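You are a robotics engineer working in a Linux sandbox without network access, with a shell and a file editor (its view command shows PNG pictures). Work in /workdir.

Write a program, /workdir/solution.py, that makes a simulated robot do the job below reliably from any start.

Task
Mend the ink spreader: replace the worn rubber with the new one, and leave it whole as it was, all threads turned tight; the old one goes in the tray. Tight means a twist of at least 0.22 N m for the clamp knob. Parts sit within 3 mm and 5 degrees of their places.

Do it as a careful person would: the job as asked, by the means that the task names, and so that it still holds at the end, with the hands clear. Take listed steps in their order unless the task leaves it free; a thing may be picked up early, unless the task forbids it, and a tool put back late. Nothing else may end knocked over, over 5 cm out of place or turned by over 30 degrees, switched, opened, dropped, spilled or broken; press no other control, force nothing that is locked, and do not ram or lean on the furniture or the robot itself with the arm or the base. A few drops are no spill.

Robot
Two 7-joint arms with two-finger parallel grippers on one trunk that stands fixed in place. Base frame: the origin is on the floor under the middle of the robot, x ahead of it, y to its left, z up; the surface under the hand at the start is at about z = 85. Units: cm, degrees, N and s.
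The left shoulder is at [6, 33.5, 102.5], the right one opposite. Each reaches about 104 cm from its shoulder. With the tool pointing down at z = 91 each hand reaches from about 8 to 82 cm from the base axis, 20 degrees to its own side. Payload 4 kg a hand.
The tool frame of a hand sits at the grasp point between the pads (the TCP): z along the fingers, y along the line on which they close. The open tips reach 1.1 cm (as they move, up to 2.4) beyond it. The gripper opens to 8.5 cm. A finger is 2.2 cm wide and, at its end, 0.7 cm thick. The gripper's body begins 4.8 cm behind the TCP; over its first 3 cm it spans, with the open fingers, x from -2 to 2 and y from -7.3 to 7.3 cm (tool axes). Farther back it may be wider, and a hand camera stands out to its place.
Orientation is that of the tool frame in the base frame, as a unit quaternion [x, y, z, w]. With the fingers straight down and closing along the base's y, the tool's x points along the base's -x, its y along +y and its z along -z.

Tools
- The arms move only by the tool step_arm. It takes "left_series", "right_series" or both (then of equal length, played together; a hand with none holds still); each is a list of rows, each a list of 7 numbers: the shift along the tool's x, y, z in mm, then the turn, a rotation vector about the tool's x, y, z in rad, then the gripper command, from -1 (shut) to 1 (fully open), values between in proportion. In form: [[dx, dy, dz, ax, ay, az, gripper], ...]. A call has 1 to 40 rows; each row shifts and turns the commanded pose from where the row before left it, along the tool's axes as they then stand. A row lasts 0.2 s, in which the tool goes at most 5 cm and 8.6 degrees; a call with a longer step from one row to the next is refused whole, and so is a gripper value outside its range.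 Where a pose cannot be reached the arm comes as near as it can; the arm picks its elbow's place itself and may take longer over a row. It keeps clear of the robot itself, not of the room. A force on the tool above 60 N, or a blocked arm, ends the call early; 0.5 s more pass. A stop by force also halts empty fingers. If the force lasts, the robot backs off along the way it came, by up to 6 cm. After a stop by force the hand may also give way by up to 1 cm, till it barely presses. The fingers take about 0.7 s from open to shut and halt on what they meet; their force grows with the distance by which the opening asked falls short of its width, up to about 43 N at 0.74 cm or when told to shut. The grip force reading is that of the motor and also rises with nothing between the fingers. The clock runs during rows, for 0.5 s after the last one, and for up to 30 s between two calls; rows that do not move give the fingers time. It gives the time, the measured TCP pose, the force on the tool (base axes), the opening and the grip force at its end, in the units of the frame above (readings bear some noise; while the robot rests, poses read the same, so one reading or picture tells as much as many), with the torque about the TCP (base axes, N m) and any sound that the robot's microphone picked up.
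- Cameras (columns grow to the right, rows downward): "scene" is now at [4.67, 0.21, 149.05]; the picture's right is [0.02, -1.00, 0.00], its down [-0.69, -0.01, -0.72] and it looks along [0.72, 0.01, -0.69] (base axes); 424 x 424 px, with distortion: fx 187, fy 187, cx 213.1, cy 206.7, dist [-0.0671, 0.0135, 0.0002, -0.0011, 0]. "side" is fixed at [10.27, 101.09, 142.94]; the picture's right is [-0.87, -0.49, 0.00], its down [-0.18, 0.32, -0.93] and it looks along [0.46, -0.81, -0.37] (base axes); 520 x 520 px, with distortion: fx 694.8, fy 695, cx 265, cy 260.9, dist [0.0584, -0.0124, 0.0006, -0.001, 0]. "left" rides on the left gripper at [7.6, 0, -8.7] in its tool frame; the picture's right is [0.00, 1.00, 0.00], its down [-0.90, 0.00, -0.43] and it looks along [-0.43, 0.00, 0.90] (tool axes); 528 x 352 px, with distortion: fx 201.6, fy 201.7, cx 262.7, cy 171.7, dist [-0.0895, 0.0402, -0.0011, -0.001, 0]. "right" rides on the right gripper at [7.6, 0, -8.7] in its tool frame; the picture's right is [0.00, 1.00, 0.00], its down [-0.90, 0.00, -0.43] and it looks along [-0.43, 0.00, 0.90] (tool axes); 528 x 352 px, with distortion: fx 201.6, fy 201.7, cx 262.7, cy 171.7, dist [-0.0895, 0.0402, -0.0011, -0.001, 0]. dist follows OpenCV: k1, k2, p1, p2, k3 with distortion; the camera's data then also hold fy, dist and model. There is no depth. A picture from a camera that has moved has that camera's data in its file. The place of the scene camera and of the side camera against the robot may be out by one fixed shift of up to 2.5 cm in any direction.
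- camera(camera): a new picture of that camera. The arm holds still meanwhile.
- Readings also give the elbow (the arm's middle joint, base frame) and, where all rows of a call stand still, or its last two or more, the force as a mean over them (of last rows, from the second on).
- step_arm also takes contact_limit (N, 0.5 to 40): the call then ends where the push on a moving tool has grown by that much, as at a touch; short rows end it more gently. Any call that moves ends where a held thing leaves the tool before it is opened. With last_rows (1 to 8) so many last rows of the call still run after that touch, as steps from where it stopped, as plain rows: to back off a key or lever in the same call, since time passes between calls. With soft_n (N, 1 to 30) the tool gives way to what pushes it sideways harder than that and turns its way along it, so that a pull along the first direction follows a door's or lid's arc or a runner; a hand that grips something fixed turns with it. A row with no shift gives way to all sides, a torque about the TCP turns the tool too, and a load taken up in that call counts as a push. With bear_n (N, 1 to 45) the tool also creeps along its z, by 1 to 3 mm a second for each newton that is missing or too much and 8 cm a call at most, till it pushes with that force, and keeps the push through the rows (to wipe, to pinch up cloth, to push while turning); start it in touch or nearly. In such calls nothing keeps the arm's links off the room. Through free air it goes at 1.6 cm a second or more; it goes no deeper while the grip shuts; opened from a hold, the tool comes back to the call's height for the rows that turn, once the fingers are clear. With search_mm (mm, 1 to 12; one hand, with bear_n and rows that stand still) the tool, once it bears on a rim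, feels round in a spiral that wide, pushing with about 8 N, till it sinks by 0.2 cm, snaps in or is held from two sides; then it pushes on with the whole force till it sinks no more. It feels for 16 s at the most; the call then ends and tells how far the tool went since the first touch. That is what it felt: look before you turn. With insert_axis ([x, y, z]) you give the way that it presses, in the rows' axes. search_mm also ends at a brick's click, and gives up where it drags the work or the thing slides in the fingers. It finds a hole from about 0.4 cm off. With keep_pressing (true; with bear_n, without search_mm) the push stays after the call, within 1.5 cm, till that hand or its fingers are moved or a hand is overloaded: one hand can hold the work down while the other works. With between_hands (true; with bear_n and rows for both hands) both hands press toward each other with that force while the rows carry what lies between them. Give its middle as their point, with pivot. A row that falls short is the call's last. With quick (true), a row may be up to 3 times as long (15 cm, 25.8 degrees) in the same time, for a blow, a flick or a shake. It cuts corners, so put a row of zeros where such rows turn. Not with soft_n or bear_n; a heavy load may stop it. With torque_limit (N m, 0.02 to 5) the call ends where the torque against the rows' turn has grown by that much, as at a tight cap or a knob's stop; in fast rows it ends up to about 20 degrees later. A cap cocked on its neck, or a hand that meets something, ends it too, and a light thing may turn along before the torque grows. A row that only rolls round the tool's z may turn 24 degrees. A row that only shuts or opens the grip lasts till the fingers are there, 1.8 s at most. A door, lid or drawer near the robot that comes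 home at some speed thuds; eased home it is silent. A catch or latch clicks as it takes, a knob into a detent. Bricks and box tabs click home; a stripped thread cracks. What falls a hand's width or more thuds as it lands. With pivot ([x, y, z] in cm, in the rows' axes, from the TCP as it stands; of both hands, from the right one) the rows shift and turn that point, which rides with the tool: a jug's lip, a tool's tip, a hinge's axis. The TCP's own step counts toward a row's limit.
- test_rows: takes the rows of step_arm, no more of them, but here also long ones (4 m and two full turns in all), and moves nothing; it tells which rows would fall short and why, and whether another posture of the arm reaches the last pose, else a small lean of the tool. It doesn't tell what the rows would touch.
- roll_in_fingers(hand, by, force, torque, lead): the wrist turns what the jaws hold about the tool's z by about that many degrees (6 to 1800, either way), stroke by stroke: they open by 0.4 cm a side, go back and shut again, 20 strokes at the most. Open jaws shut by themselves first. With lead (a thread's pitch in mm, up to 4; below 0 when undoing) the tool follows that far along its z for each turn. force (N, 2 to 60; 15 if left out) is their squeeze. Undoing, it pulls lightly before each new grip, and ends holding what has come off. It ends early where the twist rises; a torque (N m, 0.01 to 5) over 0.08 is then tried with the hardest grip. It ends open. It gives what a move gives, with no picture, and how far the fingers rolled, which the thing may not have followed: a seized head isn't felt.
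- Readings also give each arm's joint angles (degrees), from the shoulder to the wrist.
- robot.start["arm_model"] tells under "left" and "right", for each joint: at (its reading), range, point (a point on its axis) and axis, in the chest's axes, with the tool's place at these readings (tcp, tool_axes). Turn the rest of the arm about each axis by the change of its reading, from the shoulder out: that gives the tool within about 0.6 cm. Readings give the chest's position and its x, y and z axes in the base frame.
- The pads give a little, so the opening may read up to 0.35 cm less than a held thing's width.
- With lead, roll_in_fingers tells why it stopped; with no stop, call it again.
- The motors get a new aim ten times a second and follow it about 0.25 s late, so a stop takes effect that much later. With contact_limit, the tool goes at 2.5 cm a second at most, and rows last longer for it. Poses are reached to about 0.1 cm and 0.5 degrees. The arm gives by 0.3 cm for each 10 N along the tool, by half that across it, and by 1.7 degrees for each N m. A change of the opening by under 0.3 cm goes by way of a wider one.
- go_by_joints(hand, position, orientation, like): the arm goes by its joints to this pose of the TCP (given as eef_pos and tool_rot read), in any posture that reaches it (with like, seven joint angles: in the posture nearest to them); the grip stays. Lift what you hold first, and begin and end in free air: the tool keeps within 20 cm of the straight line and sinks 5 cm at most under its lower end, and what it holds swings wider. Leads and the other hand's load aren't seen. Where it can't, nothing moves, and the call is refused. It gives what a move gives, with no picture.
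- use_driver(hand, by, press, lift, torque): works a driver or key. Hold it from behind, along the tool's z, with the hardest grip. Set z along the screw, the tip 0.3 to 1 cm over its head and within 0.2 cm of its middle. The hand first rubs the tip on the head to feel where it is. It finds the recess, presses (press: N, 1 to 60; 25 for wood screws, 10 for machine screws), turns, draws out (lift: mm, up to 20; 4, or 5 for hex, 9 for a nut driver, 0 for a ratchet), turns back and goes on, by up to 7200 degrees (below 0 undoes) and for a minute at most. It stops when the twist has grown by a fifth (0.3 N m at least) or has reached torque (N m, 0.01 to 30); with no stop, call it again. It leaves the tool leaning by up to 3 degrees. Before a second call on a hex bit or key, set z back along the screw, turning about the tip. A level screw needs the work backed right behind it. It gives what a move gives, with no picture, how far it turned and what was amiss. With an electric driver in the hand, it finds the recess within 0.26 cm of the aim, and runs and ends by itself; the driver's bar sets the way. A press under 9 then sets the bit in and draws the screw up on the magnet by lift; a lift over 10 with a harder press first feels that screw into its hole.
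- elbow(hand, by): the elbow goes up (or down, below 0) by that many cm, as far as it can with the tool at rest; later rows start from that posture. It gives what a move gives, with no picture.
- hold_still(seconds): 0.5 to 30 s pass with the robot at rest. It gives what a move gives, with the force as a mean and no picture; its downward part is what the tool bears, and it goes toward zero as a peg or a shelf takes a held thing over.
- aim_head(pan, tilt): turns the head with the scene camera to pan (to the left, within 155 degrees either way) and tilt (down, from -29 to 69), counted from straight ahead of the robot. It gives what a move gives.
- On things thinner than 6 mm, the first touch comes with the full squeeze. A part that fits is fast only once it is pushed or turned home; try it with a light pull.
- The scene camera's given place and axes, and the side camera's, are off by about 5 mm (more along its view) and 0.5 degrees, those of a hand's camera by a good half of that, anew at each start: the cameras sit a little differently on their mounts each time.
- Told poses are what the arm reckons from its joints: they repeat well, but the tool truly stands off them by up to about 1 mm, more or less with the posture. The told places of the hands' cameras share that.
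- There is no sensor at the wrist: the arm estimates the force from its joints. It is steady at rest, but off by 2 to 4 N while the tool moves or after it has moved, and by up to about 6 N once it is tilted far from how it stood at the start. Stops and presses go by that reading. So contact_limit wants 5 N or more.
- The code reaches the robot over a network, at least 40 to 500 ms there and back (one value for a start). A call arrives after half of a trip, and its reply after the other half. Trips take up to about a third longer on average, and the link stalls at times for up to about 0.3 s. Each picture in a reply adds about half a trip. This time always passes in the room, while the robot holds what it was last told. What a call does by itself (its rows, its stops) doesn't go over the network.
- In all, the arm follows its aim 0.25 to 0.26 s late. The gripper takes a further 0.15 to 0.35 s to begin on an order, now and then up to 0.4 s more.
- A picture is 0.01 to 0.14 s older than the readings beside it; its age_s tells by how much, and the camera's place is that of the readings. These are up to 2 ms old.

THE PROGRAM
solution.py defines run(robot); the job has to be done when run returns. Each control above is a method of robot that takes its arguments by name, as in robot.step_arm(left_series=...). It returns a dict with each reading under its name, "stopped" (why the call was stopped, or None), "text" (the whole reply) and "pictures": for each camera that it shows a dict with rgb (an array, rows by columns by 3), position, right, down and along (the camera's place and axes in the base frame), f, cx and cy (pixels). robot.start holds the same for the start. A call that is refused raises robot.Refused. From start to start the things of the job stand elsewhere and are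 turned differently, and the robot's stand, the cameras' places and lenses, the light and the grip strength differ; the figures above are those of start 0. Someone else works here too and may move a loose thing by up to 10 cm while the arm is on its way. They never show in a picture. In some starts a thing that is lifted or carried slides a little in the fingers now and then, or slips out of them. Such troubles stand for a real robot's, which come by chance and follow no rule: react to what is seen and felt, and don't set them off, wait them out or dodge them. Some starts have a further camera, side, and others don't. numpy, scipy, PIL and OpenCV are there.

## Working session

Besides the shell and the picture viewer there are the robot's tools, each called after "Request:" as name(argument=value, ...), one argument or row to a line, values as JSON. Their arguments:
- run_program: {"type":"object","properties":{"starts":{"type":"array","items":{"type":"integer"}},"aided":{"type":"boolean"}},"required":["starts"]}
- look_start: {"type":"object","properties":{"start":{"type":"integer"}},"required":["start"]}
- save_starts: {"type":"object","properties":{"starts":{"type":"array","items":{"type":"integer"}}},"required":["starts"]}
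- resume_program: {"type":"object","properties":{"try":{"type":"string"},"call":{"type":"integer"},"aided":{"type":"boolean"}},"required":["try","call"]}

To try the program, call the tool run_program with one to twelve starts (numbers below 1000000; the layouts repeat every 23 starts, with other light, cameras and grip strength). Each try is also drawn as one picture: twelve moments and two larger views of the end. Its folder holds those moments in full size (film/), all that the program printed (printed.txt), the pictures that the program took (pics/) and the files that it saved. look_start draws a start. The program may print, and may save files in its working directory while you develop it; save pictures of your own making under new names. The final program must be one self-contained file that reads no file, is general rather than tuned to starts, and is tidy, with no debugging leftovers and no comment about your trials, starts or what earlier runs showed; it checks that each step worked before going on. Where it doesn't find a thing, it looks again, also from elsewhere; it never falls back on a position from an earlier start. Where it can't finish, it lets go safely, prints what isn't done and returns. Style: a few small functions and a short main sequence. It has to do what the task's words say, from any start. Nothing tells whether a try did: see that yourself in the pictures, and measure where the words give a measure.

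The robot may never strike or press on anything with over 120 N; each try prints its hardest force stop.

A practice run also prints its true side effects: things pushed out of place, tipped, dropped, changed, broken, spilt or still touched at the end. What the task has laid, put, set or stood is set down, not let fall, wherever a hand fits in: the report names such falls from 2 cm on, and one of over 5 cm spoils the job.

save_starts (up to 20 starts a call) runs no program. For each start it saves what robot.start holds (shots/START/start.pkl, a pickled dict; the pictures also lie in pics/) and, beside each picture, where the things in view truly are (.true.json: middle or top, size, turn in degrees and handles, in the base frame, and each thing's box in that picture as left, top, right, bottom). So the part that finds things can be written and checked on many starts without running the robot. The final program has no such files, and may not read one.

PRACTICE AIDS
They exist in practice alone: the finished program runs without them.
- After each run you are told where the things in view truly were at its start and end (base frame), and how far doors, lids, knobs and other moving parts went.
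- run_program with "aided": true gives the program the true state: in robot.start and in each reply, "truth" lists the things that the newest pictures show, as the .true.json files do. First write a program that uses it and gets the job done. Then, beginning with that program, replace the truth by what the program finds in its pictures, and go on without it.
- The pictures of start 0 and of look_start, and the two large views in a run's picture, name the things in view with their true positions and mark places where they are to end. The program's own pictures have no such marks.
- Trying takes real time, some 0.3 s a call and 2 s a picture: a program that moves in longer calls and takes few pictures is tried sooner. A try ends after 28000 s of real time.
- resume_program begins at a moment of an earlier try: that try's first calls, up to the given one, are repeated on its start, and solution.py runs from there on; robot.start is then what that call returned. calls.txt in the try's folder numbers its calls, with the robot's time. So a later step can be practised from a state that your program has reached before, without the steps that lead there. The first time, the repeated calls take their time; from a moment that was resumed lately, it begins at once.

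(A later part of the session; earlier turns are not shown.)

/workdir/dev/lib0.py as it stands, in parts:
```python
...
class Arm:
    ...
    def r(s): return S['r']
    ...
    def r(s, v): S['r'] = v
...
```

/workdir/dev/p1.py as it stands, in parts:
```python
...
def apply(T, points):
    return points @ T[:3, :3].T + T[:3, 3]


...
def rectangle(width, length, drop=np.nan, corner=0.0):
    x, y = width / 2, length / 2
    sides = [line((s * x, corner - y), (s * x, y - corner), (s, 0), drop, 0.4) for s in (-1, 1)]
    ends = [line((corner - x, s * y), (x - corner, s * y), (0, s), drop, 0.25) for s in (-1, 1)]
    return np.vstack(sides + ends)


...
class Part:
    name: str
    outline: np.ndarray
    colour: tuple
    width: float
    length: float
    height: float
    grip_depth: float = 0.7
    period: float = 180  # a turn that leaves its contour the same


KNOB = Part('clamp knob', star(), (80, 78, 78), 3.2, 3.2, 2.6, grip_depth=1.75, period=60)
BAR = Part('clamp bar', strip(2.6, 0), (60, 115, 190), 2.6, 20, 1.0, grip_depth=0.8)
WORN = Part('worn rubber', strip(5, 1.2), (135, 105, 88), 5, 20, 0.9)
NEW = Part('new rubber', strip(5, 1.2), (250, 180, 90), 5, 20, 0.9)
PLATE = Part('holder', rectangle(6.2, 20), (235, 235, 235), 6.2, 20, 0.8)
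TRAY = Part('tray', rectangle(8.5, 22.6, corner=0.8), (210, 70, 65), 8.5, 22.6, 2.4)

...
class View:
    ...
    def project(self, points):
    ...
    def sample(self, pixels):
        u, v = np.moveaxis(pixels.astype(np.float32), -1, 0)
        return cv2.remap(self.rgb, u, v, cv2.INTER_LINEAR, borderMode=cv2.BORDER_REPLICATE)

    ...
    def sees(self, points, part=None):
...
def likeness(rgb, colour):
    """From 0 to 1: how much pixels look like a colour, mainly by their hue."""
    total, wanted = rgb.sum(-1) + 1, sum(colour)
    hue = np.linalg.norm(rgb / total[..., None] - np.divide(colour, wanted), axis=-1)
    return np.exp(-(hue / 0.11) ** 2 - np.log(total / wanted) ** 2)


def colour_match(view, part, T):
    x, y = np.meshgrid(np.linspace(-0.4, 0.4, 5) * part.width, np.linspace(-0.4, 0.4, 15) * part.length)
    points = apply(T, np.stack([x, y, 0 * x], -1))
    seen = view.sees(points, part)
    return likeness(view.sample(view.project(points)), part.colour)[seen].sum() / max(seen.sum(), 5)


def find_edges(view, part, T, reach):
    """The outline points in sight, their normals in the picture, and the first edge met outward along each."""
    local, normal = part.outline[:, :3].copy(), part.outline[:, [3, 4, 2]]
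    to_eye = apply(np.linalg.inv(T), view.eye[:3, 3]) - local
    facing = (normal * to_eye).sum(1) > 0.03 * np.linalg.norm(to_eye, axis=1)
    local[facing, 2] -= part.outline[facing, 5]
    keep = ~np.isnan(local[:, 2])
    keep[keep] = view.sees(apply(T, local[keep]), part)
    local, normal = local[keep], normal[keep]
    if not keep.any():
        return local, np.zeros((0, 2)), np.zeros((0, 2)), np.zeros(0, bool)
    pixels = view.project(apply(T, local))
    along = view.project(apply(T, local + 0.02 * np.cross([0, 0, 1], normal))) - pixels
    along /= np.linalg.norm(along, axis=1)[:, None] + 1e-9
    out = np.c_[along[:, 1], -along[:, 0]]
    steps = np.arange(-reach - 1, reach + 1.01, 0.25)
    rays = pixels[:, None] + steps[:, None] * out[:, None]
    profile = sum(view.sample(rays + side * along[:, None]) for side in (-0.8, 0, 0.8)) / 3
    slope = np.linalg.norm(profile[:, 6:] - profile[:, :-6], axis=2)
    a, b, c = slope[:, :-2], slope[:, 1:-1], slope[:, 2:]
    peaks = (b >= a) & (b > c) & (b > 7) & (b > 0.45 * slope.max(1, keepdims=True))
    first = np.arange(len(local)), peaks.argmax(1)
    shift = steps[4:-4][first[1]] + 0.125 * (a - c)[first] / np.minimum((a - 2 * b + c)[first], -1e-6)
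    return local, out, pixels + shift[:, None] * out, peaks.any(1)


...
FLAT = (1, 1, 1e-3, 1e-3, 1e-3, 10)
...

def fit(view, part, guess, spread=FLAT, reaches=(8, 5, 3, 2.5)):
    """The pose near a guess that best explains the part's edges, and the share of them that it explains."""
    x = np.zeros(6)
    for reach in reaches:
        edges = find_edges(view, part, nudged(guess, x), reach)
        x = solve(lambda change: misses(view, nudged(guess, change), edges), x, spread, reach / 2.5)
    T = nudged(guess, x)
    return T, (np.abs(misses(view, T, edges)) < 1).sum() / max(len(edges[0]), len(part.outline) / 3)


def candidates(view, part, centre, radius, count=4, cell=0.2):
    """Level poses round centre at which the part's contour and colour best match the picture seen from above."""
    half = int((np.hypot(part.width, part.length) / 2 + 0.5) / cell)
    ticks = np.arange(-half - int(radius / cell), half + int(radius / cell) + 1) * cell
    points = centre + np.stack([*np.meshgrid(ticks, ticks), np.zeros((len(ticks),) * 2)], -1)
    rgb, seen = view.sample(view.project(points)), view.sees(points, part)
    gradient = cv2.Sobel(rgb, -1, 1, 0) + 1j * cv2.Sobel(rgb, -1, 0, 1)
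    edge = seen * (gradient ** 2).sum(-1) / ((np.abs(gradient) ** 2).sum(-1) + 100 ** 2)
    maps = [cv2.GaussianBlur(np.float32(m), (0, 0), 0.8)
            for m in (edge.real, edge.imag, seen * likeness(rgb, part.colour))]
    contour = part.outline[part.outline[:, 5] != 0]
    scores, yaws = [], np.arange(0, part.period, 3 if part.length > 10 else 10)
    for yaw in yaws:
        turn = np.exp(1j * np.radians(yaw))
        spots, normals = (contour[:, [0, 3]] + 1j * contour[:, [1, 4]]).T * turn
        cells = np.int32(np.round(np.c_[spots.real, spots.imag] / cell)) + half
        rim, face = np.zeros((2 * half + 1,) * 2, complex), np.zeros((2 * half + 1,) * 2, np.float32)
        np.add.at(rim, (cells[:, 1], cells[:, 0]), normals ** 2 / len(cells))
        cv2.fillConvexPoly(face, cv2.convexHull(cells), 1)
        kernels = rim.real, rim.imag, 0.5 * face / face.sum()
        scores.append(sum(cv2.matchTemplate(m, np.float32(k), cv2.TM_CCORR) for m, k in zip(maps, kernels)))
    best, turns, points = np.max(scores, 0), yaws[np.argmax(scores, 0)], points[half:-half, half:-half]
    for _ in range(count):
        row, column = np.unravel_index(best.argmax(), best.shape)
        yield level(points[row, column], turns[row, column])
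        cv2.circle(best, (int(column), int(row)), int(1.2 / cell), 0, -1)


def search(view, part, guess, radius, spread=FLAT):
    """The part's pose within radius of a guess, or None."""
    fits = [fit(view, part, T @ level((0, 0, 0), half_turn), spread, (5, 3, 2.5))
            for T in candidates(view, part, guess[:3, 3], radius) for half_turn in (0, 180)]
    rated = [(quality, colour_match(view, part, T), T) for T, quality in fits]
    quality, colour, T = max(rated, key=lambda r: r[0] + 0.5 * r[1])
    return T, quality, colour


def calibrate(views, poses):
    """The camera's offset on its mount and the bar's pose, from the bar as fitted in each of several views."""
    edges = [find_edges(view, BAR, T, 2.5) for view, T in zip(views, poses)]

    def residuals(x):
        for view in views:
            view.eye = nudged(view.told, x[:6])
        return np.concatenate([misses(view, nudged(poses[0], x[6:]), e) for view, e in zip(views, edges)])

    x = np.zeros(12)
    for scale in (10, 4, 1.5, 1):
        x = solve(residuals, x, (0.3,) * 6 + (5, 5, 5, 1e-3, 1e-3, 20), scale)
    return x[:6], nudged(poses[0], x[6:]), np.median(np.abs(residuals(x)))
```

View /workdir/dev/a.png

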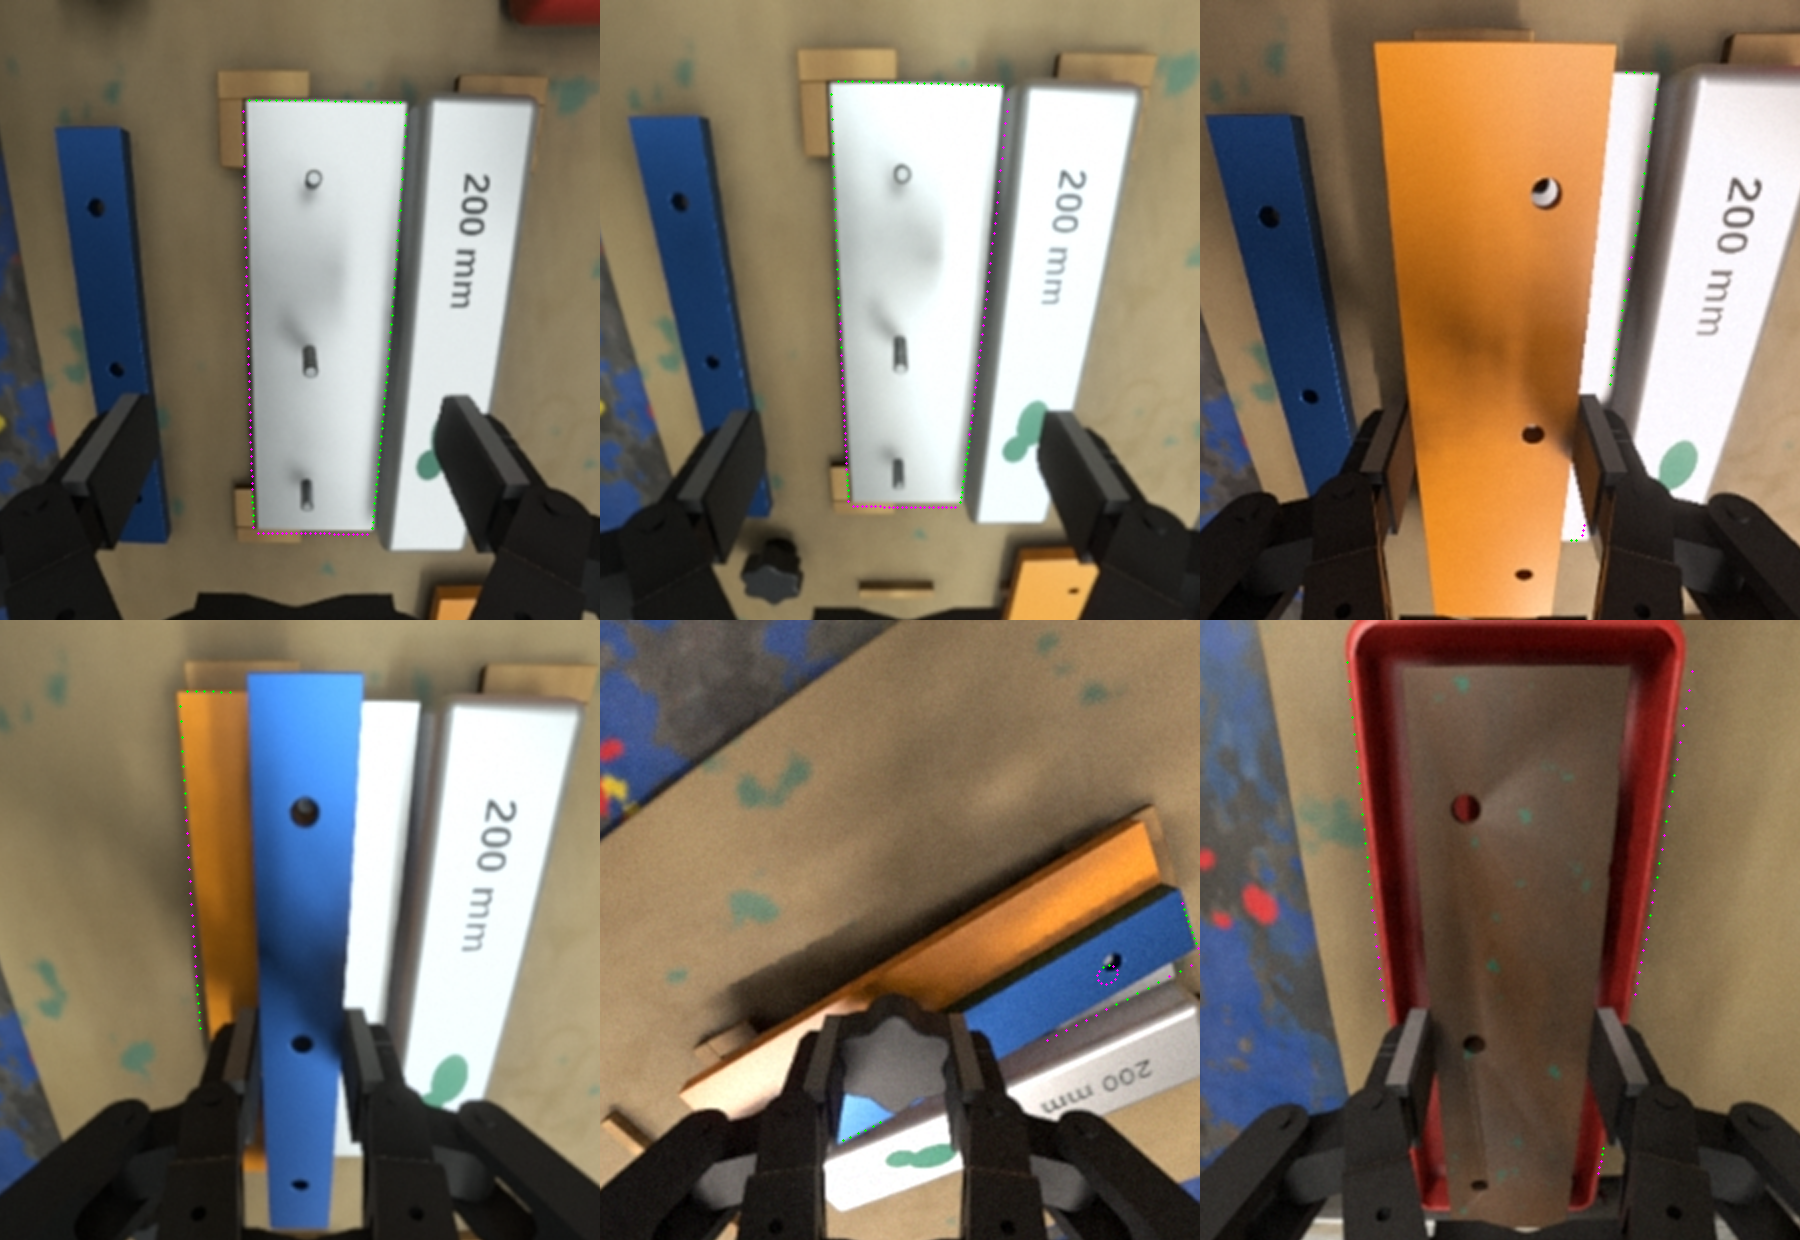

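```bash
cd /workdir; python3 - <<'E'
s=open('dev/p1.py').read()
def rep(a,b):
    global s
    assert s.count(a)==1,a
    s=s.replace(a,b)
rep("""    period: float = 180  # a turn that leaves its contour the same
""","""    period: float = 180  # a turn that leaves its contour the same

    @property
    def contour(self):
        return self.outline[self.outline[:, 5] != 0]
""")
rep("rectangle(6.2, 20), (235","rectangle(6.2, 20, drop=0.01), (235")
rep("rectangle(8.5, 22.6, corner=0.8)","rectangle(8.5, 22.6, drop=2.4, corner=0.8)")
a=s.index("def colour_match"); b=s.index("def find_edges")
s=s[:a]+'''def colour_match(view, part, T):
    """How well the picture has the part's colour just inside its contour."""
    points = apply(T, part.contour[:, :3] - 0.3 * part.contour[:, [3, 4, 2]])
    seen = view.sees(points, part)
    return likeness(view.sample(view.project(points)[None])[0], part.colour)[seen].sum() / max(seen.sum(), 5)


'''+s[b:]
rep("""    slope = np.linalg.norm(profile""","""    if part is TRAY:
        profile = 100 * likeness(profile, part.colour)[..., None] ** 0.3
    slope = np.linalg.norm(profile""")
rep("reaches=(8, 5, 3, 2.5)","reaches=(4, 3, 2.5)")
rep("edges)) < 1).sum()","edges)) < 1.2).sum()")
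rep("    contour = part.outline[part.outline[:, 5] != 0]\n","")
a=s.index("        turn = np.exp(1j"); b=s.index("        scores.append")
s=s[:a]+'''        spots, normals = (part.contour[:, [0, 3]] + 1j * part.contour[:, [1, 4]]).T * np.exp(1j * np.radians(yaw))
        rim = stamp(spots, normals ** 2)
        kernels = rim.real, rim.imag, (stamp(spots - 0.3 * normals, 1) - stamp(spots + 0.6 * normals, 0.5)).real
'''+s[b:]
rep("""    scores, yaws = [], np.arange""","""
    def stamp(spots, values):
        kernel = np.zeros((2 * half + 1,) * 2, complex)
        np.add.at(kernel, tuple(np.int32(np.round([spots.imag / cell, spots.real / cell])) + half), values)
        return kernel / len(spots)

    scores, yaws = [], np.arange""")
rep("/ 2 + 0.5) / cell)","/ 2 + 1) / cell)")
rep("r[0] + 0.5 * r[1]","r[0] + r[1]")
rep("(0.3,) * 6 + (5, 5, 5, 1e-3, 1e-3, 20)","(0.3,) * 6 + FLAT")
open('dev/p1.py','w').write(s)
E
python3 dev/t.py
```

```text
0 left [ 0.24  0.1   0.12 -0.05  0.1  -0.06] [ 0.05 -0.06  0.  ] 0.20 [0.69 0.7  0.5  0.37 0.65 0.73 0.68 0.72]
0 right [ 0.   -0.1  -0.11 -0.09  0.2  -0.13] [-0.05  0.04 -0.  ] 0.13 [0.69 0.7  0.54 0.41 0.65 0.62 0.68 0.74]
   survey_left        clamp bar   [14.78 25.21] yaw   -0.3 q 0.68 c 0.00  0.4s | fit [ 0.15 -0.26] 0.9 q 0.35
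   survey_right       clamp bar   [0.43 0.11] yaw    2.1 q 0.54 c 0.40  0.3s | fit [0.48 0.11] 1.6 q 0.55
   survey_left        tray        [0.05 0.07] yaw   -3.2 q 0.69 c 0.67  0.3s | fit [0.05 0.07] -3.1 q 0.69
   survey_right       new rubber  [ 0.   -0.01] yaw   -0.3 q 0.78 c 0.81  0.3s | fit [-0.   -0.01] -0.3 q 0.78
   knob_near          clamp knob  [ 0.02 -0.06] yaw    1.6 q 0.68 c 0.81  0.1s | fit [ 0.02 -0.06] 1.5 q 0.68
   knob_parked        clamp knob  [ 0.07 -0.06] yaw   -0.2 q 0.97 c 0.90  0.1s | fit [ 0.07 -0.06] -0.2 q 0.97
   knob_near2         clamp knob  [ 0.07 -0.01] yaw   -0.4 q 0.96 c 0.94  0.1s | fit [ 0.07 -0.  ] -0.4 q 0.96
   clamp bar_above    clamp bar   [-0.07  0.07] yaw    0.0 q 0.81 c 0.90  0.1s | fit [-0.07  0.07] 0.0 q 0.81
   clamp bar_near     clamp bar   [-0.08  0.06] yaw    0.0 q 0.88 c 0.86  0.1s | fit [-0.08  0.06] 0.0 q 0.88
   clamp bar_above2   clamp bar   [-0.03  0.01] yaw   -0.1 q 1.00 c 0.91  0.1s | fit [-0.03  0.01] -0.1 q 1.00
   worn rubber_above  worn rubber [ 0.03 -0.04] yaw    0.0 q 0.88 c 0.85  0.1s | fit [ 0.03 -0.03] 0.0 q 0.88
   worn rubber_near   worn rubber [ 0.01 -0.05] yaw    0.1 q 0.80 c 0.82  0.1s | fit [ 0.01 -0.05] 0.1 q 0.80
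   holder             holder      [-0.05  0.05] yaw   -0.1 q 0.99 c 0.95  0.1s | fit [-0.05  0.05] -0.1 q 0.97
   new rubber_above   new rubber  [-0.04  0.02] yaw   -0.1 q 1.00 c 0.77  0.1s | fit [-0.04  0.02] -0.1 q 1.00
   new rubber_done    new rubber  [-0.11  0.02] yaw   -0.0 q 0.95 c 0.73  0.1s | fit [-0.11  0.02] -0.0 q 0.95
   tray_done          tray        [ 0.08 -1.99] yaw   -0.0 q 0.89 c 0.56  0.3s | fit [ 0.08 -0.05] -0.1 q 0.78
   tray_done          worn rubber [ 0.12 -0.01] yaw   -0.1 q 0.80 c 0.83  0.1s | fit [ 0.12 -0.01] -0.1 q 0.81
   tray_beside        tray        [-1.57  0.74] yaw    0.0 q 0.95 c 0.58  0.3s | fit [0.06 0.25] -0.2 q 0.72
   tray_over          tray        [ 0.08 -1.2 ] yaw   -0.0 q 0.83 c 0.27  0.3s | fit [ 0.08 -0.  ] -0.0 q 0.82
   new rubber_over    holder      [ 5.28 -0.07] yaw    0.5 q 0.48 c 0.96  0.1s | fit [-0.27  0.08] -1.1 q 0.67
   clamp bar_over     new rubber  [-7.87  1.78] yaw -180.0 q 0.66 c 0.32  0.1s | fit [-0.14 -0.  ] -0.0 q 0.61
   knob_over          clamp bar   [ 0.04 -0.13] yaw   -0.1 q 0.86 c 0.76  0.1s | fit [ 0.04 -0.13] -0.1 q 0.86
5 left [-0.    0.11 -0.01 -0.1   0.01 -0.03] [-0.06 -0.36 -0.  ] 0.52 [0.67 0.65 0.54 0.39 0.58 0.6  0.63 0.77]
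5 right [-0.03  0.56  0.12 -0.   -0.05 -0.41] [-0.04 -0.15 -0.  ] 0.31 [0.64 0.77 0.56 0.58 0.57 0.67 0.68 0.66]
   survey_left        clamp bar   [-2.8   1.12] yaw    0.1 q 0.67 c 0.12  0.3s | fit [0.29 0.33] -2.0 q 0.50
   survey_right       clamp bar   [ 0.48 -0.34] yaw   -0.0 q 0.64 c 0.36  0.3s | fit [ 0.46 -0.14] 0.1 q 0.58
   survey_left        tray        [-0.79  0.1 ] yaw    0.3 q 0.63 c 0.75  0.3s | fit [0.01 0.1 ] 0.3 q 0.48
   survey_right       new rubber  [-0.92 -0.16] yaw -176.7 q 0.77 c 0.67  0.3s | fit [-0.18 -0.16] -1.0 q 0.27
   knob_near          clamp knob  [ 0.09 -0.06] yaw    0.6 q 0.69 c 0.92  0.1s | fit [ 0.07 -0.05] 0.4 q 0.61
   knob_parked        clamp knob  [-0.11  0.  ] yaw   -0.0 q 0.97 c 0.97  0.1s | fit [-0.11  0.01] -0.0 q 0.97
   knob_near2         clamp knob  [ 4.27 -9.11] yaw   -8.1 q 0.22 c 0.58  0.1s | fit [-0.34 -0.08] 0.0 q 0.62
   clamp bar_above    clamp bar   [-0.01 -0.2 ] yaw    0.2 q 0.85 c 0.92  0.1s | fit [-0.01 -0.2 ] 0.2 q 0.85
   clamp bar_near     clamp bar   [-0.03 -0.21] yaw    0.1 q 0.90 c 0.91  0.1s | fit [-0.03 -0.2 ] 0.2 q 0.87
   clamp bar_above2   clamp bar   [ 0.03 -0.17] yaw    0.2 q 1.00 c 0.91  0.1s | fit [ 0.03 -0.17] 0.2 q 1.00
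   worn rubber_above  worn rubber [-0.17 -0.32] yaw    0.1 q 0.64 c 0.92  0.1s | fit [-0.11 -0.05] 0.7 q 0.53
   worn rubber_near   worn rubber [-0.21 -0.5 ] yaw    0.1 q 0.52 c 0.90  0.1s | fit [-0.1   0.08] 0.8 q 0.47
   holder             holder      [ 0.03 -0.18] yaw   -0.0 q 0.98 c 0.90  0.1s | fit [ 0.03 -0.18] -0.0 q 0.98
   new rubber_above   new rubber  [-0.05 -0.13] yaw    0.1 q 1.00 c 0.74  0.1s | fit [-0.05 -0.13] 0.1 q 1.00
   new rubber_done    new rubber  [-0.06 -0.1 ] yaw    0.1 q 0.94 c 0.70  0.1s | fit [-0.06 -0.1 ] 0.1 q 0.94
   tray_done          tray        [ 0.03 -2.26] yaw    0.0 q 0.56 c 0.61  0.3s | fit [ 0.03 -0.18] 0.1 q 0.51
   tray_done          worn rubber [-0.09 -0.14] yaw    0.2 q 0.70 c 0.88  0.1s | fit [-0.09  0.07] 0.3 q 0.65
   tray_beside        tray        [-1.93  0.28] yaw    0.2 q 0.97 c 0.37  0.3s | fit [ 0.   -0.24] 0.7 q 0.09
   tray_over          tray        [ 0.07 -1.  ] yaw    0.2 q 0.48 c 0.28  0.3s | fit [ 0.08 -0.  ] 0.0 q 0.49
   new rubber_over    holder      [ 5.19 -0.12] yaw    0.6 q 0.80 c 0.97  0.1s | fit [-0.04 -0.22] 0.0 q 0.55
   clamp bar_over     new rubber  [ 6.82 -0.3 ] yaw    0.6 q 0.65 c 0.01  0.1s | fit [-0.05 -0.09] 0.1 q 0.56
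   knob_over          clamp bar   [-0.01 -0.99] yaw   -0.0 q 0.45 c 0.84  0.1s | fit [-0.01  0.08] -0.0 q 0.54
6 left [-0.1   0.38 -0.   -0.07  0.19  0.08] [ 0.1  -0.04 -0.  ] 0.17 [0.7  0.64 0.49 0.42 0.58 0.63 0.69 0.76]
6 right [-0.2   0.02 -0.38  0.17  0.02 -0.46] [-0.07  0.1  -0.  ] 0.20 [0.6  0.69 0.53 0.42 0.56 0.59 0.73 0.69]
   survey_left        clamp bar   [-2.56  1.15] yaw    0.0 q 0.58 c 0.04  0.3s | fit [0.77 0.2 ] -0.3 q 0.60
   survey_right       clamp bar   [0.33 0.15] yaw    3.3 q 0.48 c 0.54  0.3s | fit [0.53 0.15] 0.6 q 0.59
   survey_left        tray        [0.32 0.14] yaw    0.1 q 0.79 c 0.57  0.3s | fit [0.33 0.15] 0.1 q 0.79
   survey_right       new rubber  [0.06 0.21] yaw    0.4 q 0.83 c 0.53  0.3s | fit [0.06 0.21] 0.4 q 0.82
   knob_near          clamp knob  [-0.06  0.02] yaw   -0.1 q 0.93 c 0.94  0.1s | fit [-0.06  0.02] -0.1 q 0.92
   knob_parked        clamp knob  [-0.03  0.07] yaw   -0.2 q 0.96 c 0.97  0.1s | fit [-0.03  0.07] -0.2 q 0.97
   knob_near2         clamp knob  [-0.03  0.04] yaw    0.1 q 0.96 c 0.98  0.1s | fit [-0.03  0.04] -0.0 q 0.94
   clamp bar_above    clamp bar   [-0.1   0.04] yaw    0.3 q 0.84 c 0.92  0.1s | fit [-0.1   0.04] 0.3 q 0.84
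   clamp bar_near     clamp bar   [-0.11  0.05] yaw    0.2 q 0.87 c 0.88  0.1s | fit [-0.11  0.05] 0.2 q 0.86
   clamp bar_above2   clamp bar   [-0.02  0.01] yaw    0.3 q 1.00 c 0.92  0.1s | fit [-0.02  0.01] 0.3 q 1.00
   worn rubber_above  worn rubber [ 0.1  -0.01] yaw    0.2 q 0.89 c 0.89  0.1s | fit [ 0.1  -0.01] 0.2 q 0.89
   worn rubber_near   worn rubber [ 0.11 -0.04] yaw    0.2 q 0.88 c 0.82  0.1s | fit [ 0.11 -0.04] 0.2 q 0.88
   holder             holder      [-0.03  0.07] yaw    0.1 q 0.98 c 0.96  0.1s | fit [-0.03  0.07] 0.1 q 0.98
   new rubber_above   new rubber  [-0.02  0.11] yaw    0.3 q 1.00 c 0.75  0.1s | fit [-0.02  0.11] 0.3 q 1.00
   new rubber_done    new rubber  [-0.12  0.11] yaw    0.3 q 0.95 c 0.73  0.1s | fit [-0.12  0.11] 0.3 q 0.94
   tray_done          tray        [0.07 1.14] yaw    0.0 q 0.94 c 0.19  0.3s | fit [0.06 0.  ] 0.1 q 0.87
   tray_done          worn rubber [0.11 0.04] yaw    0.6 q 0.97 c 0.81  0.1s | fit [0.06 0.05] -0.8 q 0.56
   tray_beside        tray        [-1.48 -0.  ] yaw    0.3 q 0.97 c 0.45  0.3s | fit [0.07 0.01] 0.2 q 1.00
   tray_over          tray        [ 0.12 -4.4 ] yaw    0.1 q 0.95 c 0.30  0.3s | fit [0.11 0.03] 0.1 q 1.00
   new rubber_over    holder      [ 5.26 -0.03] yaw    0.8 q 0.70 c 0.97  0.1s | fit [-0.17  0.11] -0.5 q 0.65
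   clamp bar_over     new rubber  [6.77 3.81] yaw    0.8 q 0.66 c 0.04  0.1s | fit [-0.11  0.13] 0.2 q 0.60
   knob_over          clamp bar   [-0.07  0.08] yaw    0.4 q 0.56 c 0.89  0.1s | fit [-0.07  0.08] 0.4 q 0.56
8 left [-0.4   0.17 -0.54  0.05 -0.23  0.19] [-0.05  0.06 -0.  ] 0.21 [0.69 0.65 0.54 0.44 0.6  0.59 0.71 0.78]
8 right [ 0.07 -0.28 -0.18  0.12 -0.11 -0.17] [-0.13  0.09  0.  ] 0.23 [0.71 0.74 0.58 0.46 0.67 0.64 0.66 0.77]
   survey_left        clamp bar   [-2.71 -0.61] yaw   -0.1 q 0.65 c 0.09  0.3s | fit [0.71 0.24] -0.0 q 0.53
   survey_right       clamp bar   [ 0.4  -0.06] yaw    0.4 q 0.61 c 0.37  0.3s | fit [ 0.42 -0.07] 0.2 q 0.60
   survey_left        tray        [ 0.29 -0.03] yaw    0.1 q 0.69 c 0.55  0.3s | fit [ 0.29 -0.04] 0.1 q 0.69
   survey_right       new rubber  [-0.15 -0.9 ] yaw    0.1 q 0.71 c 0.81  0.3s | fit [-0.15  0.01] 0.0 q 0.82
   knob_near          clamp knob  [-0.16  0.07] yaw   -0.3 q 0.89 c 0.97  0.1s | fit [-0.16  0.07] -0.4 q 0.88
   knob_parked        clamp knob  [-0.1   0.12] yaw    0.1 q 0.97 c 0.96  0.1s | fit [-0.1   0.12] 0.1 q 0.97
   knob_near2         clamp knob  [-0.14  0.17] yaw   -0.1 q 0.94 c 0.97  0.1s | fit [-0.14  0.17] -0.1 q 0.94
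   clamp bar_above    clamp bar   [-0.17  0.15] yaw    0.0 q 0.82 c 0.92  0.1s | fit [-0.17  0.15] 0.0 q 0.82
   clamp bar_near     clamp bar   [-0.17  0.14] yaw    0.0 q 0.85 c 0.86  0.1s | fit [-0.17  0.14] 0.0 q 0.85
   clamp bar_above2   clamp bar   [-0.16  0.02] yaw   -0.1 q 1.00 c 0.92  0.1s | fit [-0.16  0.02] -0.1 q 1.00
   worn rubber_above  worn rubber [-0.07  0.1 ] yaw   -0.1 q 0.88 c 0.91  0.1s | fit [-0.07  0.1 ] -0.1 q 0.89
   worn rubber_near   worn rubber [-0.08  0.09] yaw   -0.1 q 0.81 c 0.88  0.1s | fit [-0.08  0.09] -0.1 q 0.81
   holder             holder      [-0.19  0.12] yaw    0.0 q 0.91 c 0.93  0.1s | fit [-0.18  0.12] 0.1 q 0.92
   new rubber_above   new rubber  [-0.07  0.1 ] yaw   -0.0 q 1.00 c 0.77  0.1s | fit [-0.07  0.1 ] -0.0 q 1.00
   new rubber_done    new rubber  [-0.15  0.09] yaw    0.1 q 0.76 c 0.41  0.1s | fit [-0.15  0.09] 0.1 q 0.76
   tray_done          tray        [-0.04 -5.42] yaw   -0.2 q 0.87 c 0.19  0.3s | fit [-0.02 -0.04] -0.2 q 0.87
   tray_done          worn rubber [-0.06  0.09] yaw    0.3 q 0.95 c 0.73  0.1s | fit [-0.06  0.09] 0.3 q 0.94
   tray_beside        tray        [-1.59  0.  ] yaw   -0.1 q 0.92 c 0.41  0.3s | fit [-0.05  0.  ] -0.0 q 1.00
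   tray_over          tray        [-0.03 -2.2 ] yaw   -0.3 q 1.00 c 0.19  0.3s | fit [-0.02 -0.  ] -0.2 q 0.97
   new rubber_over    holder      [ 5.12 -0.04] yaw    0.5 q 0.83 c 0.96  0.1s | fit [-0.32  0.15] -0.9 q 0.61
   clamp bar_over     new rubber  [-6.58  1.17] yaw  178.9 q 0.66 c 0.34  0.1s | fit [-0.07  0.01] -0.7 q 0.60
   knob_over          clamp bar   [-0.21  0.62] yaw    5.4 q 0.46 c 0.60  0.1s | fit [ 0.15 -0.12] 1.8 q 0.25
```

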